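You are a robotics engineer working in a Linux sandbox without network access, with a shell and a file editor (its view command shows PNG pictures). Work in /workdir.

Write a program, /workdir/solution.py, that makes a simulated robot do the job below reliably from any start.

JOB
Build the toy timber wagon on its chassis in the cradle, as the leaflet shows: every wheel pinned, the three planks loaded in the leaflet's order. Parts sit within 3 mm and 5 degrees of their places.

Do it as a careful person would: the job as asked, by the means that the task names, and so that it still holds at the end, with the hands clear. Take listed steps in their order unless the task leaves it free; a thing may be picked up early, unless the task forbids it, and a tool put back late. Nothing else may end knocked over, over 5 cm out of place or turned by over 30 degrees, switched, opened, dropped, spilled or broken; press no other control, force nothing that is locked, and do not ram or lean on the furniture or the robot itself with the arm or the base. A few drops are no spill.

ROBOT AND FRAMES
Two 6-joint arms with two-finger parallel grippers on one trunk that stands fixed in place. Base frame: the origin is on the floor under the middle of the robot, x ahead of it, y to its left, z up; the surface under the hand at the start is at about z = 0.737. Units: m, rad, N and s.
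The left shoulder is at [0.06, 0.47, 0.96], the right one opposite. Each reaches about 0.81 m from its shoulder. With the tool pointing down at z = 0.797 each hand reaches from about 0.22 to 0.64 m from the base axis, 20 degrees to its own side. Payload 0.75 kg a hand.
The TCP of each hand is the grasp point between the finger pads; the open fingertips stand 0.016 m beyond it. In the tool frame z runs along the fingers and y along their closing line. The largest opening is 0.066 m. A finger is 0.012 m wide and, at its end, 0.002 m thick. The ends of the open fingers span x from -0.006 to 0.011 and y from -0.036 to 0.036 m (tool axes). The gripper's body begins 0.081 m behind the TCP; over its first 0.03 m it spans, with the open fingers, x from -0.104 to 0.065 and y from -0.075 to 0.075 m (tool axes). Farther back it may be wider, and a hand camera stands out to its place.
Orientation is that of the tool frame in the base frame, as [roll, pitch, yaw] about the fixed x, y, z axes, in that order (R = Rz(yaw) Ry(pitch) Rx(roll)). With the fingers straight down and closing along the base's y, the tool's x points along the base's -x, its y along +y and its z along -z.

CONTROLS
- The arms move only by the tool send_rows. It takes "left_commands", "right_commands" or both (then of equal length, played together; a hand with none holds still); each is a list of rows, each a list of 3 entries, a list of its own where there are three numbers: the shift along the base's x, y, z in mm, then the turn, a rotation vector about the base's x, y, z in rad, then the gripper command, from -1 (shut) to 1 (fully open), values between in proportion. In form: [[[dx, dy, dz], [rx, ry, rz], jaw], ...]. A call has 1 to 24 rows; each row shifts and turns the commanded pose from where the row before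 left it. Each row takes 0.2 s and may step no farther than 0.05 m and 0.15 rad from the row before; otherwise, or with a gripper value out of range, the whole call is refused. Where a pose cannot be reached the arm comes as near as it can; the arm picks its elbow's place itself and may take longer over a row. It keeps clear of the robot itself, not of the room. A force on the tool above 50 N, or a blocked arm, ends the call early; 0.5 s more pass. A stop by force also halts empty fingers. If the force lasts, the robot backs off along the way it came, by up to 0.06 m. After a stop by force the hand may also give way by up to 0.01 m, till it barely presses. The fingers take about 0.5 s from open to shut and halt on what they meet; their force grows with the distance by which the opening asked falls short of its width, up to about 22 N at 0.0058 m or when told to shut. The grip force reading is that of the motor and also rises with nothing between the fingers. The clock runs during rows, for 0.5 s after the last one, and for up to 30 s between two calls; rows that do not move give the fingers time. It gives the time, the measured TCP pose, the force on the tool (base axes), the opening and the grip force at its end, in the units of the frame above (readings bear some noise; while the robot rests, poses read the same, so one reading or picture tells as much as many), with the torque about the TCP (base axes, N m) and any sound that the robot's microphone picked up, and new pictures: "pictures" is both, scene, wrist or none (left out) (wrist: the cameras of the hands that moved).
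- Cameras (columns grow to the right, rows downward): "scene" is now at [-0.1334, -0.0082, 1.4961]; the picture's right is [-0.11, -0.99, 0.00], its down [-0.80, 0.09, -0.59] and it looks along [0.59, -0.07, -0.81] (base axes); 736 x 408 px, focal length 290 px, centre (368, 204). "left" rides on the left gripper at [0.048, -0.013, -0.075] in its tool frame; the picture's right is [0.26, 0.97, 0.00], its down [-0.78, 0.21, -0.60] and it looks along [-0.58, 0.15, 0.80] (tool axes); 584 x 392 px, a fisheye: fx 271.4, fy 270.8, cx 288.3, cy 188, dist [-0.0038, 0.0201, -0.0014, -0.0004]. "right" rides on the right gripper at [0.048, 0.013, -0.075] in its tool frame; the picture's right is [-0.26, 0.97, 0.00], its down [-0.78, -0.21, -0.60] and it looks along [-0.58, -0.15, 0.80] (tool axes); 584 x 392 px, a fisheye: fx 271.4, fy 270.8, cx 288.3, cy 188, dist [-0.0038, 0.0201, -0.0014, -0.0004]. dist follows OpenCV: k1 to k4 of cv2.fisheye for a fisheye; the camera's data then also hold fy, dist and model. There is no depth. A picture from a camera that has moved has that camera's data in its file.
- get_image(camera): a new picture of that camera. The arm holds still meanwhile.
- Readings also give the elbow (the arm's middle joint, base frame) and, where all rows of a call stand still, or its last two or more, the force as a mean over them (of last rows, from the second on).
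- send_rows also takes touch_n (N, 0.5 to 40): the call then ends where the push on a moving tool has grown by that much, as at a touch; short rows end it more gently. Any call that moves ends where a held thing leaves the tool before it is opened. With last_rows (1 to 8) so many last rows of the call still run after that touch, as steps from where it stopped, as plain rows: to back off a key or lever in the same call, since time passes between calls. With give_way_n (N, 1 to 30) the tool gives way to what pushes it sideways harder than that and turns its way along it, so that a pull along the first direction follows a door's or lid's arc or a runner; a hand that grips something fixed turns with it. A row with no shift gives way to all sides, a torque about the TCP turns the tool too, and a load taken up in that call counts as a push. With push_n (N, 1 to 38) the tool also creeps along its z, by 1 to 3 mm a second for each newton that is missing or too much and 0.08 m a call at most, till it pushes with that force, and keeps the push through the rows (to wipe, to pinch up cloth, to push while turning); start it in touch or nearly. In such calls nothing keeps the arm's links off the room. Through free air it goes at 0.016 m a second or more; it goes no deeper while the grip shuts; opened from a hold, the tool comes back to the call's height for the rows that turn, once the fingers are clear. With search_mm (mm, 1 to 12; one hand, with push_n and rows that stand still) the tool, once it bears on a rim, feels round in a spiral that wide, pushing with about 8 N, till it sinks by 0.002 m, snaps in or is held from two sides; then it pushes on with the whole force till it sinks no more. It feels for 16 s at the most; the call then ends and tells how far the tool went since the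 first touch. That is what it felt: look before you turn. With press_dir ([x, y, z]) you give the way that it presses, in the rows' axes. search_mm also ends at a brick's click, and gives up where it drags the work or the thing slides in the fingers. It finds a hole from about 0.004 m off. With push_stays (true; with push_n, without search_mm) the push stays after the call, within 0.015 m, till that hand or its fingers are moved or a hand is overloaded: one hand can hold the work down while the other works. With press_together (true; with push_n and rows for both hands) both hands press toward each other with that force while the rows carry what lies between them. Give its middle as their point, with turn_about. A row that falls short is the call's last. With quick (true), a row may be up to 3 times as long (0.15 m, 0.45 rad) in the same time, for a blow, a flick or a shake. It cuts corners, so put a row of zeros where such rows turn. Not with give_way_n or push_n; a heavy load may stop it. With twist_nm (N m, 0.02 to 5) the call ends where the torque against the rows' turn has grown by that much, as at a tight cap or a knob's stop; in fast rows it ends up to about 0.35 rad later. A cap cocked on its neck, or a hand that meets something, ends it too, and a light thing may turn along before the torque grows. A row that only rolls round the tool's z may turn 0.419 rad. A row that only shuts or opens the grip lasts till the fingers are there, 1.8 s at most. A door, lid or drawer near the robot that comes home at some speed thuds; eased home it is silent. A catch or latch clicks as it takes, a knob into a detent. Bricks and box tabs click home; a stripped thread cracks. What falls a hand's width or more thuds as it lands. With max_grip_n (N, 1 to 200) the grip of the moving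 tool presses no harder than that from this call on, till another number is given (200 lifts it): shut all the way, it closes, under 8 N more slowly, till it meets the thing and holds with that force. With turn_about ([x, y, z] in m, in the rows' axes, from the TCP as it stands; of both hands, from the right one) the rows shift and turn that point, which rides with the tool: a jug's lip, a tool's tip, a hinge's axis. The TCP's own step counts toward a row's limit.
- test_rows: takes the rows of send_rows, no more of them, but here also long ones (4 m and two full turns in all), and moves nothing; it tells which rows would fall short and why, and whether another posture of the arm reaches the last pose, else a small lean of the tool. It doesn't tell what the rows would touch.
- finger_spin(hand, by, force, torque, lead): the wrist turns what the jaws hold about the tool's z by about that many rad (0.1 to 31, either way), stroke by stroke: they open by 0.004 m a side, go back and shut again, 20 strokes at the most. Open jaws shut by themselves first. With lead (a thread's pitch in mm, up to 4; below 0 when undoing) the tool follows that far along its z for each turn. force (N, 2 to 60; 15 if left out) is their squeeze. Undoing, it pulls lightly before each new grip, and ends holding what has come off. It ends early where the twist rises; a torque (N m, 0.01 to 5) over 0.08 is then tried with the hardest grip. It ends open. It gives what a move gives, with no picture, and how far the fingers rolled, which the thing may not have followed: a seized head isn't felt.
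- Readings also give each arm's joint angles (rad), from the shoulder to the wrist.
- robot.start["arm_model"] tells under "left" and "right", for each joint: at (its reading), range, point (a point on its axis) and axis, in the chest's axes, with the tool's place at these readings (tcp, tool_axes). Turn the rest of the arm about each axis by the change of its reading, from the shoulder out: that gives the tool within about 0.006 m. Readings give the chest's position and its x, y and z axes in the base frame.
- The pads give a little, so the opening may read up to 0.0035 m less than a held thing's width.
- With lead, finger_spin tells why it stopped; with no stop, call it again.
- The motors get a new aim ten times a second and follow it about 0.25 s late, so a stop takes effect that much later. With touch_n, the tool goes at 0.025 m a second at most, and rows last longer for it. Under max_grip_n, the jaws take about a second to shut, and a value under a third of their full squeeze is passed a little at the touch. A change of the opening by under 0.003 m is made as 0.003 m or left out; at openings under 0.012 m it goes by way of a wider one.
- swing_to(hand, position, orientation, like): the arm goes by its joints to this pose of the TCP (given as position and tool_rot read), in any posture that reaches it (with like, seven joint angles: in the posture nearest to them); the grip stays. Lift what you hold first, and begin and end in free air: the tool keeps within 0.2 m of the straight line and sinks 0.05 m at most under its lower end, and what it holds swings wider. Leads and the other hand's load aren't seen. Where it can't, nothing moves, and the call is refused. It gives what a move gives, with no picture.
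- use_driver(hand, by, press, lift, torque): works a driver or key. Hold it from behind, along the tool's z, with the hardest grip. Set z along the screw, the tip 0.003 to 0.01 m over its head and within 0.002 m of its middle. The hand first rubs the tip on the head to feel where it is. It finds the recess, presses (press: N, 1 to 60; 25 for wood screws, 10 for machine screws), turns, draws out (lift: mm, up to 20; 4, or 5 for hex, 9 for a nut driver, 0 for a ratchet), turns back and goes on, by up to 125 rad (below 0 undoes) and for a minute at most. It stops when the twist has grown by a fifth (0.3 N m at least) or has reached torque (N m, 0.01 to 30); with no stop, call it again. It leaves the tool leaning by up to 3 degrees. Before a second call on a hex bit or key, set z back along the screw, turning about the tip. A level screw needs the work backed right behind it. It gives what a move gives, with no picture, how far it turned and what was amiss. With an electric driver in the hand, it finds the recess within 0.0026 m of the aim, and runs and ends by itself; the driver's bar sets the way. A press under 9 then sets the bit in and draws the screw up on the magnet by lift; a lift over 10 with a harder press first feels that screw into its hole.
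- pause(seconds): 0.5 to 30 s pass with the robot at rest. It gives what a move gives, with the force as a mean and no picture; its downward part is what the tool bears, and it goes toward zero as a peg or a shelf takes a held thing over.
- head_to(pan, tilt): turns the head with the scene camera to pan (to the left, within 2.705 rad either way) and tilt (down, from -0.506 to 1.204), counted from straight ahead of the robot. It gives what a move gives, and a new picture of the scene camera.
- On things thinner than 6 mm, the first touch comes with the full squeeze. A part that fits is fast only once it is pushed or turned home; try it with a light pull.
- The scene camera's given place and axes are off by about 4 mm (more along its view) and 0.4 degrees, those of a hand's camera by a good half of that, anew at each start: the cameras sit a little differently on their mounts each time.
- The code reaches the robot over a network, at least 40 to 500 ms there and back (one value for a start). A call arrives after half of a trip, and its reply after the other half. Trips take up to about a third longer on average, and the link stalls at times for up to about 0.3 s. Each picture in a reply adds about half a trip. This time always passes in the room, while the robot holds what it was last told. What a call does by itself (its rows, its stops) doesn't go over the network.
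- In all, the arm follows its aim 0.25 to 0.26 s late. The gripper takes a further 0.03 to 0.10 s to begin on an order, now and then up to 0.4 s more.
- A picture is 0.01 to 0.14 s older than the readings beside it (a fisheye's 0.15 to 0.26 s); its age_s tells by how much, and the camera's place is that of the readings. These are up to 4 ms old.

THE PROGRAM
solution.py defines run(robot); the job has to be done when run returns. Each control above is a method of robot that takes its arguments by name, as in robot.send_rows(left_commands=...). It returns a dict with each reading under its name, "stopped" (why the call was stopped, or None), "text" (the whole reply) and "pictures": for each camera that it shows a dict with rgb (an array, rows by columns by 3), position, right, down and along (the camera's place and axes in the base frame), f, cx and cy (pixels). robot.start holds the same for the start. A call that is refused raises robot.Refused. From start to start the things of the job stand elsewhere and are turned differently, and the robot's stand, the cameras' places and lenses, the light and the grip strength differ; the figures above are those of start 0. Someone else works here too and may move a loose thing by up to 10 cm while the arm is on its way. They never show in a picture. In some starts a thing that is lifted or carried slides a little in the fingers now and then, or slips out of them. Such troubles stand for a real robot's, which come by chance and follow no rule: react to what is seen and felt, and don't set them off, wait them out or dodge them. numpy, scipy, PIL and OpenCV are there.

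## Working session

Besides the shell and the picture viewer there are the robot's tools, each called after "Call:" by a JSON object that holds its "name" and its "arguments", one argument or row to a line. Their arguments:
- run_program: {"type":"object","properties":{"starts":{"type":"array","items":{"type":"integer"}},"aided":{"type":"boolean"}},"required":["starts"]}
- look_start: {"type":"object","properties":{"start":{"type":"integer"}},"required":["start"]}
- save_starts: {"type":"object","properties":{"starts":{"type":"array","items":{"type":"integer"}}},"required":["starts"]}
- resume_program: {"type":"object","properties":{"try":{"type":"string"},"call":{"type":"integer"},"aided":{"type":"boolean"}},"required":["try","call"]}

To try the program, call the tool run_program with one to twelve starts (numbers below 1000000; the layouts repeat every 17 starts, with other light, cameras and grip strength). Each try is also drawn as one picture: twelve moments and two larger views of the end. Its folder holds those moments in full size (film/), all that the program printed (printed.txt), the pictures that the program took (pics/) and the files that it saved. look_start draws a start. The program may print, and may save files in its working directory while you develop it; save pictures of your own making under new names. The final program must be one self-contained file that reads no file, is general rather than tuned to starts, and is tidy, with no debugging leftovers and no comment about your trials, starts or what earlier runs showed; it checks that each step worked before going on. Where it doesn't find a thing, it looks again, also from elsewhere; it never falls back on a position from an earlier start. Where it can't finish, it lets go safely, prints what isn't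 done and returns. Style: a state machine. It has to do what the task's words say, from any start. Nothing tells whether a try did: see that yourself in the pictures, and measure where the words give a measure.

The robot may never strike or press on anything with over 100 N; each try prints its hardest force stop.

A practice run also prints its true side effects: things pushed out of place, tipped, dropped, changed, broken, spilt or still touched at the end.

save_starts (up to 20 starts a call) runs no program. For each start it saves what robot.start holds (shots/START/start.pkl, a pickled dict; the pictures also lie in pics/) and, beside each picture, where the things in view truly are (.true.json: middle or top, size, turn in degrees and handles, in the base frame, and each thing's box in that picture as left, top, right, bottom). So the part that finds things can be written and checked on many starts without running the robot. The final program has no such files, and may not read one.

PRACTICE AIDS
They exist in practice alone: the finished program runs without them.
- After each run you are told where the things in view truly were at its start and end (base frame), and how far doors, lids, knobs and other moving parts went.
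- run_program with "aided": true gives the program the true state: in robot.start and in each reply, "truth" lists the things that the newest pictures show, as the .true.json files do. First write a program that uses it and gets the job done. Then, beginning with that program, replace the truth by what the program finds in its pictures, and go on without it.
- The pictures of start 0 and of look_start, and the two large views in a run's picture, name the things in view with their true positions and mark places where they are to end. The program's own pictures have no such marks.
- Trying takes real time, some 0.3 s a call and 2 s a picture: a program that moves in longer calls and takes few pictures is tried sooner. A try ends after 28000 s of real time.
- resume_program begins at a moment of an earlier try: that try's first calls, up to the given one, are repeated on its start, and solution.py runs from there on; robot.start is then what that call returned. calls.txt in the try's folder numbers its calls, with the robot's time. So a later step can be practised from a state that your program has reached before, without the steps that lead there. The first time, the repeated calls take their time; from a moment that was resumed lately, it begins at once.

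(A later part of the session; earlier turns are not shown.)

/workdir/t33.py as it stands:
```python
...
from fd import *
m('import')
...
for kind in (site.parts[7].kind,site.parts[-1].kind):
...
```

```bash
cd /workdir && cat src/67_look.py src/70_plan.py src/75_handle.py
```

```text
# ---------------------------------------------------------------- looking with the hands

def look(arm, *but):
    """Takes a picture with the hand's camera and learns from it where the hand is."""
    view = arm.picture()
    guess = view.pose
    for spreads in (((2.5, 0.7),), ((6, 2), (2.5, 0.7)), ((15, 2), (4, 1))):
        if locate(arm.site, view, arm.tool, spreads, *but).found > 0.55:
            break
        view.pose = guess
    arm.seen_at(view.pose @ inv(arm.mount))
    return view


def look_at(arms, target, distance, lean=0):
    """A view of a point from the hand that gets there best, as a list that is empty if neither does."""
    cost, goal, arm = min([(*viewpoint(arm, target, distance, lean=lean), arm) for arm in arms], key=first)
    if cost == np.inf:
        return []
    arm.jaw = WIDEST
    arm.travel(goal)
    return [look(arm)]


def track_wagon(site, views):
    """Measures how far the wagon has slid along its cradle."""
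    wagon, spread = site.wagon(), (4, 0.01, 0.01, 0.01, 0.01, 0.01)
    own, rest = (Fit(views, group, site.scene(*group), pose(), spread).search(100).refine((3, 2))
                 for group in (wagon, site.known(*wagon)))
    if min(own.count, rest.count) > 50 and min(own.found, rest.found) > 0.55:
        for body in wagon:
            body.pose = pose((own.twist - rest.twist)[0] * X) @ body.pose


def confirm(site, views, part, shift, twist):
    """Corrects the pose of a part by some views. Tells whether it showed in them."""
    tilt = 1 if min(abs(abs(part.pose[2, 2]) - (0, 1))) < 0.004 else 5
    spread = (shift, shift, 0.3 + 0.3 * tilt, tilt, tilt, twist)
    place, fit = settle(site, views, part.kind, part.pose, spread, part)
    if fit.found > 0.5:
        part.pose = place
    return fit.found > 0.5


def check_stands(site, views):
    """Tells the planks apart by their colour, and sees how the parts sit in the jig's stands."""
    def tint(part):
        points = apply(part.pose, part.kind.hull * (0.8, 0.5, 1))
        seen = [sample(view.tint, view.pixels(points))[view.shows(view.pixels(points))
                & (cast(view.pose[:3, 3], unit(points - view.pose[:3, 3]), view.hand)[3] < 0)] for view in views]
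        return np.median(np.vstack(seen), 0)

    planks = [part for part in site.parts if "plank" in part.name]
    seen, paints = np.array([tint(part) for part in planks]), TINTS[[PAINT[part.kind.paint] for part in planks]]
    order = max(itertools.permutations(range(len(planks))), key=lambda order: (seen[list(order)] * paints).sum())
    for part, berth in zip(planks, order):
        part.pose = part.kind.berths[berth]
    for part in site.loose():
        if not confirm(site, views, part, 2, 1.5):
            part.lose(part.pose)


def recheck(site, arms, parts):
    """Looks at loose parts again. One that is not where it was counts as lost."""
    while parts:
        target, *parts = parts
        views = look_at(arms, target.pose[:3, 3], 200)
        parts = [part for part in parts
                 if norm((part.pose - target.pose)[:3, 3]) > 150 or not confirm(site, views, part, 2, 4)]
        if views and not confirm(site, views, target, 5, 12):
            target.lose(target.pose)


class Search:
    """Looks for the lost parts. What seems to be one is looked at closely from two sides."""

    def __init__(self, site, arms):
        self.site, self.arms, self.examined = site, arms, []

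    def examine(self, part, spot):
        self.examined.append((part.kind, spot))
        views = sum((look_at(self.arms, spot, 130 + part.kind.half.max(), lean) for lean in (-14, 14)), [])
        sure, place = Finder(self.site, part.kind, views).identify(spot) if views else (0, None)
        if sure > 0.65 and all(norm((place - other.pose)[:3, 3]) > 7 for other in self.site.known()):
            part.pose = place

    def scan(self, views):
        for kind in dict.fromkeys(part.kind for part in self.site.lost()) if views else ():
            for sure, place in Finder(self.site, kind, views).candidates():
                new = all(norm(place[:3, 3] - spot) > 10 for other, spot in self.examined if other is kind)
                if self.site.lost(kind) and new and sure > 0.45:
                    self.examine(self.site.lost(kind)[0], place[:3, 3])

    def tour(self, part):
        """Goes over the whole workplace, outward from where the part was last seen and each time from another side."""
        stops = [x * X + y * Y for x in (-130, 60) for y in range(-455, 456, 130)]
        lean, part.searches = (0, 20, -20)[part.searches % 3], part.searches + 1
        for stop in [part.last_seen * (1, 1, 0)] + sorted(stops, key=lambda stop: norm(stop - part.last_seen)):
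            if part.pose is None:
                self.scan(look_at(self.arms, stop, 260, lean))


# ---------------------------------------------------------------- choosing how to hold a part

class Hold:
    """An arm's grip on a part at some place, with the opening that the fingers have room for there."""

    def __init__(self, cost=np.inf, arm=None, grip=None, place=None, opening=None):
        self.cost, self.arm, self.grip, self.place, self.opening = cost, arm, grip, place, opening


def cheapest(holds):
    return min(holds, key=lambda hold: hold.cost, default=Hold())


def crowding(relief, arm, tools, opening):
    """The cost of how near the open hand comes to other things. The fingertips may touch the ground."""
    points = hand_skin(arm.sign, round(opening))
    behind = FINGERTIP[2] - points[:, 2]
    room = relief.clearance(apply(tools, points) + np.outer(np.maximum(3.5 - behind / 8, 0), Z))
    return 3 * ramp((room / (1.5 + 0.045 * behind)).min(1), 2.2, 0.3)


def blindness(arm, tools, gap, marks):
    """The cost of how little the hand's camera sees of some marks, past the fingers."""
    eye, points = arm.mount[:3, 3], (marks - tools[:, None, :3, 3]) @ tools[:, :3, :3]
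    rays = unit(points - eye)
    hidden = cast(eye, rays.reshape(-1, 3), [Body("hand", finger_solids(gap) + palm_solids(gap), pose())])[3] >= 0
    shown = (abs(rays @ arm.mount[:3, :3] - Z) < (0.8, 0.6, 0.45)).all(-1) & ~hidden.reshape(rays.shape[:2])
    return 2.5 * np.exp(-12 * (shown * 120 / np.maximum(norm(points - eye), 80)).mean(1))


def best_hold(arm, kind, grip, place, relief, marks):
    """The best of the part's turns for holding it at a place with a grip, with some marks in view."""
    places, best = place @ kind.turns, Hold()
    places = places[(places @ grip.pose)[:, 2, 2] < -0.2]
    tools = places @ grip.pose
    cost = arm.strain(tools) + 4 * tools[:, 2, 1] ** 2 + 0.6 * tools[:, 2, 0] ** 2 + grip.risk
    places, cost = places[cost < np.inf], cost[cost < np.inf]
    if not len(cost):
        return best
    if len(marks):
        cost += blindness(arm, places @ grip.pose, grip.width, marks)
    for play, extra in ((13, 0), (9, 0.3), (5, 0.9)):
        total = cost + extra + crowding(relief, arm, places @ grip.pose, grip.width + play)
        best = cheapest([best, Hold(total.min(), arm, grip, places[total.argmin()], grip.width + play)])
        if best.cost < cost.min() + extra + 0.3:
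            break
    return best


def lanes(site):
    """The room that the wheels which are still to be fitted need on their way onto the axles."""
    return [Body(seat.name, box("room", (-r - 4, r + 4), (-r, r), (-14, seat.depth + 27)), site.home(seat))
            for seat in site.empty() if "wheel" in seat.name for r in seat.kind.half[:1]]


def free_spots(site, part):
    """The roomiest points on the board, one in each of some regions that both arms can reach."""
    relief = Relief(site.scene(part) + lanes(site), 4, (0,))
    room = cv2.distanceTransform(np.uint8(abs(relief.layers[..., 0]) < 1), cv2.DIST_L2, 5) * relief.cell
    spots = []
    for (x0, x1), (y0, y1) in itertools.product(((-150, -60), (-60, 90)), ((-170, -30), (-30, 170))):
        grid = np.mgrid[x0:x1:4, y0:y1:4, 0:1].reshape(3, -1).T
        free = room[tuple(relief.cells(grid).T)]
        spots.append((free.max(), grid[free.argmax()]))
    return [(free, spot) for free, spot in sorted(spots, key=first, reverse=True)[:3] if free > 18]


class Planner:
    """Weighs the ways of getting one part to a seat, straight or by way of the board."""

    def __init__(self, site, arms, part, seats):
        self.site, self.arms, self.part, self.kind = site, arms, part, part.kind
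        self.relief = Relief(site.scene(part))
        self.marks = np.vstack([apply(body.pose, points) for body in site.wagon() for solid in body.solids
                                if solid.paint != "hole" for points, _ in solid.outline(1e3 * Z, 25)])[::3]
        self.fitting = {(arm, grip): grip.cost + cheapest(self.at_seat(arm, grip, seat) for seat in seats).cost
                        for arm in arms for grip in self.kind.grips if grip.cost < np.inf}

    def hold(self, arm, grip, place, marks=()):
        hold = best_hold(arm, self.kind, grip, place, self.relief, marks)
        hold.cost += 0.7 * self.part.failed_grips.count((arm, grip))
        return hold

    def at_seat(self, arm, grip, seat):
        return self.hold(arm, grip, self.site.home(seat), self.marks)

    def to_fit(self, place):
        """The best hold on the part at a place from which it can go straight into its seat."""
        holds = [self.hold(arm, grip, place) for (arm, grip), cost in self.fitting.items() if cost < np.inf]
        for hold in holds:
            hold.cost += self.fitting.get((hold.arm, hold.grip), 0)
        return cheapest(holds)

    def stages(self):
        """Places at which the part may be put down, each with the cost of going on from there."""
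        kind, others, stages = self.kind, self.site.known(self.part), []
        berths = [(0, berth) for berth in kind.berths if all(norm((b.pose - berth)[:3, 3]) > 35 for b in others)]
        for places in [berths] + [self.on_board(rest, 3 * number) for number, rest in enumerate(kind.stands)]:
            stages += sorted([(cost + min(self.to_fit(place).cost, 12), place) for cost, place in places], key=first)[:12]
        return sorted(stages, key=first)

    def on_board(self, rest, cost):
        """Places for the part on the free spots of the board, with the cost of how tight they are."""
        for free, spot in free_spots(self.site, self.part):
            for yaw in range(0, 45 if self.kind.round and abs(rest[2, 2]) > 0.9 else 360, 45):
                place = pose(spot) @ turn(Z, yaw) @ rest
                hull = apply(place, self.kind.hull)
                if self.relief.above(hull)[:, -3].min() > -1:
                    yield cost + 2 * ramp(free - norm(hull[:, :2] - spot[:2]).max(), 20, -12), place

    def to_put_down(self, arm, grip):
        best = Hold()
        for onward, place in self.stages:
            if onward < best.cost:
                hold = self.hold(arm, grip, place)
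                hold.cost += onward
                best = cheapest([best, hold])
        return best

    def to_shift(self):
        """The best hold on the part for putting it down at a better place."""
        grips, best = self.kind.grips, Hold()
        for _ in range(10):
            holds = [self.hold(arm, grip, self.part.pose) for arm in self.arms for grip in grips]
            for hold in sorted(holds, key=lambda hold: hold.cost):
                if self.stages and hold.cost + self.stages[0][0] < best.cost:
                    hold.cost += self.to_put_down(hold.arm, hold.grip.closed).cost
                    best = cheapest([best, hold])
            if best.cost < np.inf:
                break
            grips = [grip.varied() for grip in self.kind.grips]
        return best


# ---------------------------------------------------------------- handling a part

SURELY_HOME, HOME = 1.9, 2.6


def sight(arm, part, shift, twist):
    """Looks at a part that lies near the hand and corrects its pose."""
    if not confirm(arm.site, [look(arm, part)], part, shift, twist):
        part.lose(part.pose)
        raise Setback(f"the {part.name} is not where it was")


def watch(arm, creep=0.01):
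    """Looks where the hand is, and whether the part has slid in it."""
    if arm.gap < 1:
        raise Setback(f"the {arm.held.name} has slipped out")
    view = look(arm)
    fit = find_slide(arm, view, creep)
    if fit.found < 0.45:
        raise Setback(f"the {arm.held.name} does not show in the fingers")
    arm.in_hand, arm.watched_at = inv(arm.tool) @ fit.motion @ arm.load, arm.tool
    return view


def find_slide(arm, view, creep):
    """Fits the held part. Mostly it stays put or sinks a little, so anything else has to show very clearly."""
    bare = copy.copy(view)
    bare.riders = view.riders[:1]

    def fit(aside, down, turned=0, tool=arm.tool):
        pads = arm.tool @ pose(FINGERTIP - 6 * Z, rot(np.arctan2(tool[2, 0], tool[2, 2]) * Y))
        spread = (aside, min(aside, 0.4), down, min(aside, 1), 2.5 * aside, min(aside, 1))
        trial = Fit([bare], [arm.held.moved(arm.load)], arm.site.scene(), pads, spread, 2.5, swell=0.3)
        trial.twist[4] = turned * DEG
        return (trial.search(250) if down > 1 else trial).refine((3, 2))

    def better(trial, margin):
        gain = trial.count - trial.missing - best.count + best.missing
        return trial if gain > margin * (best.count + best.missing + 50) else best

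    best = fit(creep, creep)
    for tool in (arm.watched_at, arm.tool):
        best = better(fit(0.6 + 2 * creep, 3, tool=tool), 0.13)
    for slide in ((3, 3), (7, 7), (7, 7, 30), (7, 7, -30), (7, 7, 60), (7, 7, -60), (14, 14)):
        if best.found < 0.65:
            best = better(fit(*slide), 0.25)
    return best


def go_by_wagon(arm, view):
    """Takes the hand's place from the wagon alone."""
    track_wagon(arm.site, [view])
    wagon = arm.site.wagon()
    fit = Fit([view], wagon, arm.site.scene(*wagon), arm.tool, (2, 1.5, 1.5, 0.3, 0.3, 0.3), 3).search(200)
    if fit.refine((3, 2)).found > 0.5 and fit.count > 35:
        view.pose = inv(fit.motion) @ view.pose
        arm.seen_at(view.pose @ inv(arm.mount))
    return view


def backed(tool, height):
    """The tool drawn upward in the plane of its pads."""
    return pose(unit(Z - tool[2, 1] * tool[:3, 1]) * height) @ tool


def take_hold(part, hold):
    arm, grip, part.pose = hold.arm, hold.grip, hold.place
    sunk = apply(part.pose, part.kind.hull)[:, 2].max() - apply(part.pose @ grip.pose, FINGERTIP)[2] + 3
    arm.jaw, play = hold.opening, (hold.opening - grip.width) / 2
    arm.travel(pose(18 * Z) @ backed(part.pose @ grip.pose, sunk))
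    sight(arm, part, 6, 12)
    arm.reach(backed(part.pose @ grip.pose, sunk), (5, 0.5 * play, 5))
    sight(arm, part, 2, 4)
    arm.reach(part.pose @ grip.pose, (3, 0.7 * play, 2), free=False)
    seen = (inv(arm.tool) @ part.pose @ grip.pose)[:3, 3] * (1, 0, 1)
    arm.grip(0)
    if not max(grip.closed.width - 5, 1) < arm.gap < grip.width + 3:
        raise Setback(f"the fingers did not close on the {part.name}")
    arm.held, arm.in_hand, arm.watched_at, part.pose = part, pose(seen) @ inv(grip.closed.pose), arm.tool, None


def let_go(arm, opening):
    """Opens the fingers and draws them off what they held."""
    if arm.held:
        arm.held.pose, arm.held = arm.load, None
    arm.grip(opening)
    arm.move(backed(arm.tool, 32), pace=4, free=False)


def put_down(hold):
    arm, part = hold.arm, hold.arm.held
    arm.travel(pose(30 * Z) @ hold.place @ inv(arm.in_hand))
    for height in (13, -0.5):
        watch(arm)
        arm.move(pose(height * Z) @ hold.place @ inv(arm.in_hand), pace=4, free=height > 0)
    let_go(arm, hold.opening)
    part.pose = hold.place
    sight(arm, part, 5, 12)


def check_seat(site, views, seat, part):
    """Sees how a part sits in its seat. Gives how far it is from home, which is endless if it does not show there."""
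    guess = site.home(seat) @ pose(max(site.offset(seat, part.pose)[1], 0) * Z)
    pivot = guess @ pose(min(seat.depth / 2 - seat.kind.half[2], 0) * Z)
    spread = (0.2, 0.2, 3, 2, 2, 0.1) if seat.kind.round else (3, 1, 2, 0.5, 0.5, 1)
    fit = Fit(views, [part.moved(guess)], site.scene(part), pivot, spread, 2.5).search(250).refine((3, 2))
    if fit.found < 0.5 or fit.count < 12:
        return np.inf
    part.pose = fit.motion @ guess
    return max(site.offset(seat, part.pose))


def view_seats(site, arms, seats):
    """Looks at filled seats, from more sides while in doubt. Those whose part is not home count as empty again."""
    views, misses = {seat: [] for seat in seats}, dict.fromkeys(seats, np.inf)
    for lean, arm in itertools.product((0, 20, -20), arms):
        doubtful = [seat for seat in seats if misses[seat] > SURELY_HOME and seat.place[1, 3] * arm.sign > -40]
        if doubtful:
            middle = np.mean([seat.part.pose[:3, 3] for seat in doubtful], 0)
            for view in look_at([arm], middle + 30 * arm.sign * Y, 210, lean):
                go_by_wagon(arm, view)
                for seat in doubtful:
                    views[seat].append(view)
                    misses[seat] = check_seat(site, views[seat], seat, seat.part)
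    for seat, miss in misses.items():
        if miss == np.inf:
            seat.part.lose(seat.part.pose)
        elif miss > HOME:
            seat.part.unseat()


class Fitting:
    """Guides the part in a hand into its seat."""

    def __init__(self, seat, hold):
        self.seat, self.arm, self.site, self.opening = seat, hold.arm, hold.arm.site, hold.opening
        self.turned = inv(self.site.home(seat)) @ seat.kind.aligned(self.site.home(seat), hold.place)

    def tool(self, height, aside=ORIGIN):
        return self.site.home(self.seat) @ pose(height * Z + aside) @ self.turned @ inv(self.arm.in_hand)

    def measure(self):
        go_by_wagon(self.arm, watch(self.arm))
        return self.site.offset(self.seat, self.arm.load)

    def wriggle(self, start, end, circle, force=0):
        """Moves the part along its seat's axis, circling a little, so that it finds its way and does not jam."""
        steps = np.linspace(0, 1, int(abs(start - end) / 2.5) + (10 if circle else 3))[1:]
        goals = [self.tool(start + (end - start) * t, circle * np.sin(np.pi * t) ** 0.5 * (rot(1.1 * i * Z) @ X))
                 for i, t in enumerate(steps)]
        self.arm.move(*goals, free=False, push=-force * self.site.home(self.seat)[:3, 2])

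    def approach(self):
        self.arm.travel(pose(22 * Z) @ self.tool(self.seat.depth + 6))
        self.measure()

    def enter(self, circle):
        """Lines the part up and lets its nose feel for the hole. Tells whether it went in."""
        depth, lead = self.seat.depth, self.seat.chamfer + 4
        self.arm.reach(self.tool(depth + 3), (1.8, 1.3, 1.8))
        self.wriggle(depth + 1, depth - lead, circle)
        aside, height = self.measure()
        if aside < 1.5 and not self.site.entered(self.seat, self.arm.load):
            self.wriggle(height - 2, height - 7, 1)
            self.measure()
        return self.site.entered(self.seat, self.arm.load)

    def drive_home(self):
        """Pushes ever harder, but sideways less than would slide the board. Gives the way that is left to go."""
        height = self.site.offset(self.seat, self.arm.load)[1]
        for force, circle in ((1, 0), (3, 0.7), (6, 1), (10, 1.3)):
            self.wriggle(height, 0, circle, min(force, 4 + 6 * self.site.home(self.seat)[2, 2]))
            height = self.measure()[1]
            if height < 1.1:
                break
        return height

    def centre(self):
        """Lifts the part a little and lays it down again until it lies in the middle."""
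        for _ in range(3):
            if self.site.offset(self.seat, self.arm.load)[0] < 1.4:
                break
            self.arm.reach(self.tool(3.5), (1, 1.3, 1.8), free=False)
            self.wriggle(3, 0, 0)
            self.measure()

    def withdraw(self):
        height = self.site.offset(self.seat, self.arm.load)[1]
        if height < self.seat.depth + 3:
            way = self.site.home(self.seat)[:3, 2] * (self.seat.depth + 5 - height)
            self.arm.move(pose(way) @ self.arm.tool, pace=3, free=False)
```

```bash
cd /workdir && cat src/80_board.py src/90_main.py; cat exp/hooks.py; cat mk.sh ed.py show.sh
```

```text
# ---------------------------------------------------------------- sliding the jig board
# The arms cannot work on the far end of the chassis unless the board lies close in front of the robot.

def working_place(site):
    """The nearest place for the board at which both arms reach all of it and the bench still carries it."""
    x, y = site.frame[:2, 3]
    farthest = max(apply(site.frame, berth[:3, 3])[0] for part in site.parts for berth in part.kind.berths)
    nearer = max(x - np.clip(x - 110, 435, 470), farthest - 605, 0)
    shift = np.array([-nearer, np.clip(y, 15, 35) - y, 0]) @ site.frame[:3, :3]
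    return site.frame @ pose(np.clip(shift, (-150, -160, 0), (0, 160, 0)))


def way_to(site, goal):
    """How far the board's ends are from where they would be at some place."""
    ends = np.outer(BOARD_Y, Y)
    return norm(apply(goal, ends) - apply(site.frame, ends)).max()


def best_handle(arm, motion):
    """The best hold on one of the fixtures on the arm's side of the board, for a motion of the board."""
    site, holds = arm.site, []
    handles = [(x, 205 * arm.sign, 3, 30) for x in (-126, -100, -74, -30)]
    handles += [(x, PIN_RACK, 11, 26) for x in RACK_X if arm.sign < 0]
    relief = Relief(site.scene())
    for (*tip, width), slant, play in itertools.product(handles, range(-15, 46, 15), (14, 9)):
        grip = Grip(np.array(tip) * site.scale, slanted(slant), Y, width * site.scale, 0)
        cost = (arm.strain(np.array([grip.pose, motion @ grip.pose])).sum() + (slant / 60) ** 2 + 3 / play
                + crowding(relief, arm, grip.pose[None], grip.width + play)[0] + abs(abs(tip[1]) - 205) / 200)
        holds.append(Hold(cost, arm, grip, pose(), grip.width + play))
    return cheapest(holds)


def take_handle(hold):
    arm, tool = hold.arm, hold.grip.pose
    arm.jaw = hold.opening
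    arm.travel(backed(tool, 70), alone=False)
    for height in (22, 0):
        look(arm)
        arm.reach(backed(tool, height), (4, 2.5, 2.5), free=height > 0)
    arm.grip(0)
    if not -5 < arm.gap - hold.grip.width < 3:
        raise Setback(f"the {arm.side} hand got no hold of the jig")


def pull(site, arms, motion):
    """Moves both hands with the board, easing it upward so that it cannot jam. Its new place follows from theirs."""
    before = np.array([arm.tool[:3, 3] for arm in arms])
    shares = np.r_[0, ease(int(norm(apply(motion, before) - before).max() / 3) + 4), 1, 1, 1]
    effort = np.r_[0.5, np.ones(len(shares) - 3), 0.5, 0]
    try:
        play({arm: arm.rows(arm.straight([blend(pose(), motion, share) @ arm.tool for share in shares], 50),
                            np.outer(effort, 4 * unit(apply(motion, start) - start) + 2 * Z))
              for arm, start in zip(arms, before)})
    finally:
        after = np.array([arm.tool[:3, 3] for arm in arms])
        yaw = np.cross(unit(before[1] - before[0]), unit(after[1] - after[0]))[2]
        site.frame = site.frame @ pose((after - before).mean(0) * (1, 1, 0)) @ about(before.mean(0), rot(yaw * Z))


def slide_board(site, arms, goal):
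    """Takes the board by its fixtures with both hands and slides it over the bench to a place."""
    holds = [best_handle(arm, inv(site.frame) @ goal) for arm in arms]
    if max(hold.cost for hold in holds) == np.inf:
        raise Setback("no hold on the jig is within reach")
    for arm in arms:
        arm.rest()
    for hold in holds:
        take_handle(hold)
    for _ in range(3):
        if way_to(site, goal) > 7:
            pull(site, arms, inv(site.frame) @ goal)
    for hold in holds:
        let_go(hold.arm, hold.opening)
        look(hold.arm)


# ---------------------------------------------------------------- the state machine

class Builder:
    """Each state is a method that does one step, checks it, and returns the next state."""
    PATIENCE, MOST_PICKS, MOST_SEARCHES = 12, 70, 3

    def __init__(self, robot):
        self.robot, self.site = robot, Site(pose((500, 0, BOARD_LEVEL)), USUAL_SCALE)
        self.arms = right, left = [Arm(robot, side, self.site) for side in ("right", "left")]
        right.other, left.other = left, right
        self.seat = self.part = self.hold = self.planner = self.fitting = None
        self.surveyed = self.drawn = self.closing = False
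        self.setbacks = self.picks = self.inspections = 0
        self.state = self.find_jig

    def run(self):
        while self.state:
            try:
                self.state = self.state()
            except (Setback, self.robot.Refused) as trouble:
                print("Setback:", trouble)
                self.setbacks += 1
                self.state = self.recover if self.setbacks < self.PATIENCE + 5 else self.report

    # Finding things

    def find_jig(self):
        for arm in self.arms:
            arm.swing(arm.chain.forward(arm.parked))
            arm.rest()
        rough = rough_site(View(self.robot.get_image(camera="scene")["pictures"]["scene"]))
        for pan in (0, 0.35, -0.35):
            rough = rough or rough_site(View(self.robot.head_to(pan=pan, tilt=0.9)["pictures"]["scene"]))
        if not rough:
            raise Setback("the jig is not in sight")
        self.site.set_up(rough.frame, rough.scale)
        return self.take_stock

    def take_stock(self):
        views = survey(self.site, self.arms)
        track_wagon(self.site, views)
        check_stands(self.site, views)
        self.surveyed = True
        Search(self.site, self.arms).scan(views)
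        return self.choose

    def search(self):
        Search(self.site, self.arms).tour(self.part)
        return self.choose

    # Deciding what comes next

    def choose(self):
        site, self.hold, self.fitting = self.site, None, None
        if not site.empty():
            return self.inspect
        seat = site.empty()[0]
        for later in site.seats[:site.seats.index(seat):-1]:
            if later.part and "plank" in later.name and seat.place[2, 3] > DECK:
                return self.shift(later.part) or self.close
        for self.part in site.lost():
            needed = self.part.kind is seat.kind and not site.loose(seat.kind)
            if self.part.searches < self.MOST_SEARCHES - (not needed):
                return self.search
        if not site.loose(seat.kind) or self.picks > self.MOST_PICKS:
            return self.close
        for part in self.in_the_way():
            if self.shift(part):
                return self.pick
        return self.plan if self.drawn else self.draw_near

    def shift(self, part):
        """Plans to move a part out of the way. Gives the state that begins it, or None if there is no way."""
        part.unseat()
        planner = Planner(self.site, self.arms, part, self.site.empty(part.kind))
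        hold = planner.to_shift()
        if hold.cost == np.inf:
            return None
        self.planner, self.hold, self.seat = planner, hold, None
        return self.pick

    def in_the_way(self):
        """The loose parts that would not ride on the board or, once it is near, lie where a wheel has to pass."""
        site, relief = self.site, Relief(lanes(self.site), 4, (0,))
        for part in site.loose():
            hull = apply(part.pose, part.kind.hull)
            begun = any(site.entered(seat, part.pose) for seat in site.empty(part.kind))
            if (relief.above(hull).min() < 0 and not begun) if self.drawn else hull[:, 2].min() < -4:
                yield part

    def plan(self):
        """Picks the part for the next seat, and whether it goes there straight or is put down for another grip."""
        site, seat = self.site, self.site.empty()[0]
        parts = [part for part in site.loose(seat.kind) if site.entered(seat, part.pose)] or site.loose(seat.kind)
        planners, plans = [Planner(site, self.arms, part, [seat]) for part in parts], []
        for planner in planners:
            hold = planner.to_fit(planner.part.pose)
            plans.append((hold.cost + norm((planner.part.pose - seat.place)[:3, 3]) / 200, hold, planner, seat))
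        if min(map(first, plans)) > 4 + min(planners[0].fitting.values()):
            plans += [(hold.cost + 5, hold, planner, None) for planner in planners for hold in [planner.to_shift()]]
        cost, hold, self.planner, self.seat = min(plans, key=first)
        if cost == np.inf:
            raise Setback(f"no way was found to fit the {seat.name}")
        self.hold = hold
        return self.pick

    # Moving the board

    def draw_near(self):
        site, goal = self.site, working_place(self.site)
        if way_to(site, goal) > 15:
            left_behind = list(self.in_the_way())
            slide_board(site, self.arms, goal)
            for part in left_behind:
                part.pose = inv(site.frame) @ site.first_frame @ part.pose
            recheck(site, self.arms, [part for part in site.loose() if not part.kind.berths])
        self.drawn = True
        return self.choose

    def close(self):
        """Puts the board back where it was and takes the hands away."""
        self.closing, self.hold = True, None
        if way_to(self.site, self.site.first_frame) > 15:
            slide_board(self.site, self.arms, self.site.first_frame)
        for arm in self.arms:
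            arm.rest()
        return self.report

    # Moving a part

    def pick(self):
        arm, self.part, self.picks = self.hold.arm, self.planner.part, self.picks + 1
        take_hold(self.part, self.hold)
        if self.seat and self.site.entered(self.seat, arm.load) and self.site.offset(self.seat, arm.load)[1] > 1:
            self.fitting = Fitting(self.seat, self.hold)
            return self.press
        arm.move(pose(25 * Z) @ arm.tool, pace=5, free=False)
        if arm.gap > self.hold.grip.closed.width + 1.5 and not self.seat:
            arm.in_hand = inv(self.hold.grip.pose)
            return self.lay_down
        watch(arm, 0.3)
        return self.carry if self.seat else self.put_aside

    def present_grip(self):
        grip = copy.copy(self.hold.grip)
        grip.pose = inv(self.hold.arm.in_hand)
        return grip

    def put_aside(self):
        hold = self.planner.to_put_down(self.hold.arm, self.present_grip())
        if hold.cost == np.inf:
            return self.lay_down
        put_down(hold)
        return self.choose

    def lay_down(self):
        """Lowers a part that sits badly in the fingers onto a free spot and lets it find its own rest."""
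        arm, part = self.hold.arm, self.part
        places = [level(spot, yaw * DEG) @ turn(Y, 180 - tilt) @ arm.in_hand for _, spot in free_spots(self.site, part)
                  for yaw in range(-90, 91, 30) for tilt in (0, 20, 40)]
        tools = np.array([pose((1 - apply(place, part.kind.hull)[:, 2].min()) * Z) @ place for place in places])
        tools = tools @ inv(arm.in_hand)
        tools[:, 2, 3] = np.maximum(tools[:, 2, 3], FINGERTIP[2] + 2)
        tool = tools[(arm.strain(tools) + np.arange(len(tools)) / 20).argmin()]
        arm.travel(pose(40 * Z) @ tool)
        arm.move(tool, pace=4, free=False)
        let_go(arm, arm.gap + 14)
        part.lose(part.pose)
        return self.choose

    def carry(self):
        hold = self.planner.at_seat(self.hold.arm, self.present_grip(), self.seat)
        if hold.cost == np.inf:
            return self.put_aside
        fitting = Fitting(self.seat, hold)
        fitting.approach()
        self.fitting = fitting
        return self.insert

    def insert(self):
        for circle in (0.6, 1, 1.5, 2):
            if self.fitting.enter(circle):
                return self.press
        raise Setback(f"the {self.seat.name} does not go in")

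    def press(self):
        if self.fitting.drive_home() > 0.4 * self.seat.depth:
            raise Setback(f"the {self.seat.name} is stuck on its way")
        if "plank" in self.seat.name:
            self.fitting.centre()
        return self.release

    def release(self):
        arm, part = self.hold.arm, self.part
        let_go(arm, self.fitting.opening)
        view = go_by_wagon(arm, look(arm, part))
        part.seat, self.seat.part = self.seat, part
        if check_seat(self.site, [view], self.seat, part) > SURELY_HOME:
            view_seats(self.site, self.arms, [self.seat])
        if not part.seat:
            raise Setback(f"the {self.seat.name} is not home")
        self.setbacks = 0
        return self.choose

    # Checking and recovering

    def inspect(self):
        self.inspections += 1
        view_seats(self.site, self.arms, self.site.seats)
        return self.choose if self.site.empty() and self.inspections < 3 else self.close

    def recover(self):
        """After a setback: tries again with what is still in a hand, or else frees the hands and looks afresh."""
        fitting, self.fitting = self.fitting, None
        if self.hold:
            self.part.failed_grips.append((self.hold.arm, self.hold.grip))
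        for arm in self.arms:
            if arm.held and arm.gap > 1 and self.setbacks < self.PATIENCE + 2:
                if fitting:
                    fitting.withdraw()
                steps = (self.carry if self.seat else self.put_aside, self.put_aside, self.lay_down)
                return steps[2 if self.setbacks >= self.PATIENCE else (self.setbacks - 1) % 3]
            if arm.held:
                arm.held.lose(arm.load)
                arm.held = None
            if arm.jaw == 0:
                let_go(arm, arm.gap + 12)
        if self.closing or self.setbacks >= self.PATIENCE:
            return self.close
        if not self.surveyed:
            return self.find_jig
        return self.look_around if self.setbacks % 2 == 0 else self.choose

    def look_around(self):
        recheck(self.site, self.arms, self.site.loose())
        view_seats(self.site, self.arms, [seat for seat in self.site.seats if seat.part])
        return self.choose

    def report(self):
        undone = [seat.name for seat in self.site.empty()]
        print("Not done: " + ", ".join(undone) if undone else "The wagon is built.")


def run(robot):
    Builder(robot).run()


# ======== dev hooks
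import pickle, os, time, traceback, io, types
np.set_printoptions(precision=1,suppress=True,linewidth=200)
LOG=[]; G=globals(); OUT=open('dev.txt','w') if __name__!='dev' else None
def say(*a):
    if OUT: print(REC.n if REC else '',*a,file=OUT,flush=True)
    else: print(*a)
REC=None
class Rec:
    def __init__(s,r): s.r=r; s.start=r.start; s.Refused=r.Refused; s.n=0; s.clock=0; s.truth=r.start.get('truth'); s.pics={}; s.all=list(s.truth or [])
    def __getattr__(s,name):
        def f(**kw):
            rep=getattr(s.r,name)(**kw); s.n+=1; s.clock=rep.get('clock',s.clock)
            if rep.get('pictures'):
                s.truth=rep.get('truth'); s.all+=s.truth or []
            extra=[l for l in rep.get('text','').split('\n') if not l.startswith(('left','right','chest','head','clock','stops so far')) and l.strip()]
            if extra and name!='get_image': say('   !!',extra,{k:v for k,v in rep.items() if not k.startswith(('left','right','chest','head','clock','text','pict','truth'))})
            return rep
        return f
class Pk(pickle.Pickler):
    def persistent_id(s,o):
        if isinstance(o,Rec): return 'REC'
        if isinstance(o,type) and G.get(o.__name__) is o and o.__module__==Site.__module__: return o.__name__
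class Up(pickle.Unpickler):
    def persistent_load(s,i): return G[i]
def dumps(o): b=io.BytesIO(); Pk(b).dump(o); return b.getvalue()
def loads(b): return Up(io.BytesIO(b)).load()
def wrap(owner,name,after=None,before=None):
    get,put=(owner.__getitem__,owner.__setitem__) if isinstance(owner,dict) else (lambda n:getattr(owner,n),lambda n,v:setattr(owner,n,v))
    f=get(name)
    @functools.wraps(f)
    def g(*a,**k):
        b=before(*a,**k) if before else None
        r=f(*a,**k)
        if after: after(r,b,*a,**k)
        return r
    put(name,g)
def tw(T): return np.r_[T[:3,3],rotvec(T)/DEG]
def true_of(site,part,place):
    c=apply(place,(0,0,-10*site.scale*(part.name=='linchpin')))
    T=[(apply(inv(site.frame),np.array(t['centre'])*1000),t) for t in REC.truth or [] if 'centre' in t and all(w in t['name'] for w in part.name.split())]
    if not T: return ''
    p,t=min(T,key=lambda x:norm(x[0]-c)); return 'true-seen %s tilt %s'%(p-c,t['tilt'])
FITS=[]
def hook():
    wrap(Fit,'refine',lambda r,b,s,*a:FITS.append('%.2f/%d'%(s.found,s.count)))
    def pic(v,b,arm):
        FITS.clear(); v.n=REC.n
        LOG.append(dict(n=REC.n,side=arm.side,view=types.SimpleNamespace(pose=v.pose),gap=arm.gap,mount=arm.mount,q=arm.q,frame=arm.site.frame,first=arm.site.first_frame,scale=arm.site.scale,truth=REC.truth,live=v,arm=arm)); snap(True)
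    def snap(new=False):
        if new and len(LOG)>1 and 'live' in LOG[-2]: LOG[-2]['pose']=LOG[-2].pop('live').pose; LOG[-2].pop('arm')
        l=LOG[-1]; arm=l['arm']; site=arm.site
        l.update(pose=l['live'].pose,tool=arm.tool,parts=[p.pose for p in site.parts],chassis=site.chassis.pose,held=site.parts.index(arm.held) if arm.held else None,in_hand=arm.in_hand)
    wrap(Arm,'picture',pic)
    wrap(G,'sight',lambda r,b,arm,part,*a:(snap(),say('   sight',*FITS,'fix',arm.fix[:3],'d',tw(part.pose@inv(b))[3:],(part.pose-b)[:3,3],'rel',(inv(arm.tool)@part.pose@B.hold.grip.pose)[:3,3] if B.hold else '','F',arm.force,true_of(arm.site,part,part.pose))),lambda arm,part,*a:part.pose)
    wrap(G,'watch',lambda r,b,arm,*a:(snap(),say('   watch',*FITS,'fix',arm.fix[:3],'inhand',tw(pose(6*Z-FINGERTIP)@arm.in_hand@B.hold.grip.pose@pose(FINGERTIP-6*Z)),'gap %.1f'%arm.gap,'F',arm.force)))
    def off(r,b,f):
        snap(); T=inv(f.site.home(f.seat))@f.arm.tool@f.arm.in_hand@inv(f.turned); n=pose(-f.seat.kind.half[2]*Z); say('      off',tw(inv(n)@T@n),'depth %.1f'%f.seat.depth,FITS[-1])
    wrap(Fitting,'measure',off)
    def cs(r,b,site,view,seat,part):
        snap(); say('   seat',seat.name,len(view),FITS[-1],'%.1f'%r,tw(inv(site.home(seat))@seat.kind.aligned(part.pose,site.home(seat))),bool(part.seat),true_of(site,part,part.pose))
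    wrap(G,'check_seat',cs)
    wrap(Finder,'identify',lambda r,b,f,spot:r[0]>.4 and say('   ident',f.kind.name,len(f.stains),'%.2f'%r[0],r[1][:3,3],'tilt %d'%angle(r[1][:3,2],Z),true_of(f.site,Part(f.kind),r[1])))
    wrap(G,'look_at',lambda r,b,arms,t,*a:(snap(),say('   look_at',t,*FITS)))
    wrap(G,'confirm',lambda r,b,site,views,part,*a:len(views)>1 and say('   stand',part.name,FITS[-1],(part.pose-b)[:3,3],tw(part.pose@inv(b))[3:]),lambda s,v,part,*a:part.pose)
    wrap(G,'pull',lambda r,b,site,arms,m:say('   pull',tw(m),'got',tw(inv(b)@site.frame),'gaps',[a.gap for a in arms],[a.force for a in arms]),lambda s,*a:s.frame)
    wrap(G,'take_handle',lambda r,b,h:say('   handle',h.grip.pose[:3,3],h.grip.pose[:3,2],'%.2f'%h.cost,h.arm.gap,*FITS))
    wrap(G,'track_wagon',lambda r,b,s,v:abs(s.chassis.pose[0,3]-b)>.7 and say('   wagon x %.1f'%s.chassis.pose[0,3],*FITS[-2:]),lambda s,v:s.chassis.pose[0,3])
    def score(r,n0,b):
        site=b.site; T=[t for t in REC.all[n0:] if 'centre' in t]; D={}
        if not T: return
        for seat in site.seats:
            c=apply(site.home(seat),(0,0,-10*site.scale*('pin' in seat.name)))
            C=[(apply(inv(site.frame),np.array(t['centre'])*1000)-c,t['tilt']) for t in T if all(w in t['name'] for w in seat.kind.name.split())]
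            C=[x for x in C if norm(x[0])<25]
            if C: D[seat]=min(C,key=lambda x:norm(x[0]))
        ref=[s for s in D if 'pin' in s.name or 'bolster' in s.name]
        A=lambda s:np.c_[np.eye(3),np.cross(Z,s.place[:3,3])]
        x=np.linalg.lstsq(np.vstack([A(s) for s in ref]),np.concatenate([D[s][0] for s in ref]),rcond=None)[0]
        for s in D: say('   TRUE',s.name,D[s][0]-A(s)@x,D[s][1])
        print('true',len(D),'worst',[(s.name,round(float(norm(D[s][0]-A(s)@x)),1)) for s in sorted(D,key=lambda s:-norm(D[s][0]-A(s)@x))[:2]],'tilt',max(min(D[s][1]%90,90-D[s][1]%90) for s in D))
    wrap(Builder,'inspect',score,lambda b:len(REC.all))
    wrap(Setback,'__init__',lambda r,b,s,*a:say('## SETBACK',*a))
    wrap(Arm,'follow',lambda r,b,a,path,*x,**k:say('         mv',len(path),'miss',(a.tool-a.tool_at(path[-1]))[:3,3],'trim',a.trim,'F',a.force))
def dump():
    L=[{k:v for k,v in l.items() if k not in('live','arm','view')} for l in LOG]; pickle.dump(L,open('log.pkl','wb'))
def run(robot):
    global REC,B
    REC=Rec(robot); hook()
    if robot.start.get('clock',0)>1:
        B,REC.n,name=loads(open(RESUME,'rb').read()); B.state=getattr(B,name); REC.n0=REC.n
        if 'patch' in G: patch(B)
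    else: B=Builder(REC)
    def state(name):
        def before(b,*a):
            say('==',name,'clock %d cpu %d'%(REC.clock,time.process_time()),'board',tw(inv(b.site.first_frame)@b.site.frame)[[0,1,5]])
            if name in ('pick',):
                h=b.hold; say('  ',b.planner.part.name,b.planner.part.pose[:3,3],'->',b.seat and b.seat.name,h.arm.side,'cost %.2f'%h.cost,'grip',b.planner.part.kind.grips.index(h.grip),'open %.0f'%h.opening,'toolz',(h.place@h.grip.pose)[:3,2]*10)
            if name in CKS:
                c=copy.copy(b); c.planner=c.fitting=c.state=None
                for k in ('views',): setattr(c,k,[])
                open('ck%04d.pkl'%REC.n,'wb').write(dumps((c,REC.n,name))); dump()
            if 'STOP' in G and STOP(b,name) or REC.clock>LIMIT: raise SystemExit
        return before
    for name in STATES:
        if hasattr(Builder,name): wrap(Builder,name,before=state(name))
    B.state=getattr(B,B.state.__name__)
    try: B.run()
    except SystemExit: pass
    except Exception: say(traceback.format_exc()); print(traceback.format_exc()[-700:])
    finally:
        dump(); print('seated',sum(bool(s.part) for s in B.site.seats),'calls',REC.n,'clock',round(REC.clock),'cpu',round(time.process_time()))
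STATES='find_jig take_stock choose pick put_aside lay_down carry insert press release draw_near close search recover look_around inspect'.split()
CKS=('choose',); LIMIT=2000
#!/bin/bash
# mk.sh [extra python lines...] : dev build
cd /workdir; cat src/*.py exp/hooks.py > solution.py; for l in "$@"; do echo "$l" >> solution.py; done; python3 -c "compile(open('solution.py').read(),'s','exec')"
def edit(f,*pairs):
    f='/workdir/src/'+f+'.py' if '/' not in f else f; s=open(f).read()
    for a,b in pairs:
        assert s.count(a)==1,(f,a,s.count(a)); s=s.replace(a,b)
    open(f,'w').write(s)
def cut(f,a,b,new):
    f='/workdir/src/'+f+'.py' if '/' not in f else f; s=open(f).read(); i=s.index(a); j=s.index(b,i) if b else len(s); open(f,'w').write(s[:i]+new+s[j:])
#!/bin/bash
# show.sh run from to [exclude-regex]
awk -v a=$2 -v b=$3 '$1>=a && $1<=b' /workdir/runs/$1/dev.txt | grep -v "${4:-truth}" | sed 's/trim \[[^]]*\]//; s/  */ /g; s/\[ /[/g; s/ \]/]/g' | cut -c1-170
```

```bash
cd /workdir && cat t32.py rs.py t33.py; ls runs data/logs | head -70
```

```text
from rs import *
b=restore('015_start21',44); arm=b.arms[0]; site=b.site
print('q at stop',arm.q,'tool base',arm.chain.forward(arm.q)[:3,3],'work',arm.tool[:3,3],arm.tool[:3,2]); print([x for x in arm.chain.links(arm.q)[1:]])
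g=Log('data/logs/015_start21'); print('from',g.by[42]['q'],g.by[42]['tool'][:3,3])
c,goal=viewpoint(arm,np.array([61.3,-156,5.4]),130+28,lean=-14); print(c,arm.joints_for(goal)[0],goal[:3,3],goal[:3,2])
print(arm.chain.low,arm.chain.high)
arm.q=g.by[42]['q']; P=[]; arm.follow=lambda path,*a:P.append(np.array(path)); arm.anchored=True; arm.travel(goal,alone=False)
for q in P[0]:
    T=arm.chain.forward(q); print(q,T[:3,3],T[:3,2])
print('--'); pts=hand_skin(-1,66); relief=Relief(site.scene(),4,(16,)); arm.q=g.by[42]['q']; target=arm.joints_for(goal)[0]
way=arm.q+np.outer(ease(20),target-arm.q)
for lift in range(0,240,30):
    path=np.array([arm.raised(q,lift) for q in way]); W=apply(arm.tool_at(path),pts); a=relief.above(W)[...,0]; i=np.unravel_index(a.argmin(),a.shape); print(lift,a.min(),i[0],pts[i[1]],apply(site.frame,W[i]))
print(g.by[42]['q'],g.by[40]['q'],arm.chain.shoulder,arm.chain.upper,arm.chain.fore,arm.chain.hand)
# offline restore of a Builder from a checkpoint
from lg import *
import io
class Up(pickle.Unpickler):
    def persistent_load(s,i): return None if i=='REC' else globals()[i]
def restore(run,n):
    d='data/logs/'+run; f=[f for f in sorted(glob.glob(d+'/ck*.pkl')) if int(f[-8:-4])<=n][-1]
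    return Up(open(f,'rb')).load()[0]
import resource
from fd import *
m('import')
site,V,T=data('data/logs/015_start25'); m('views')
for kind in (site.parts[7].kind,site.parts[-1].kind):
    F=Finder(site,kind,V); m('finder'); C=F.candidates(); m('cand')
r=Relief(site.scene()); m('relief')
r2=[Relief(site.scene()) for i in range(4)]; m('relief4')
data/logs:
013_start14
013_start15
013_start6
014_start0
014_start1
014_start13
014_start14
014_start2
014_start5
014_start8
015_start10
015_start16
015_start18
015_start21
015_start22
015_start25
015_start26
015_start28
015_start3
015_start30
015_start31
015_start7

runs:
014_start0
014_start1
014_start13
014_start14
014_start2
014_start5
014_start8
015_start10
015_start16
015_start18
015_start21
015_start22
015_start25
015_start26
015_start28
015_start3
015_start30
015_start31
015_start7
```

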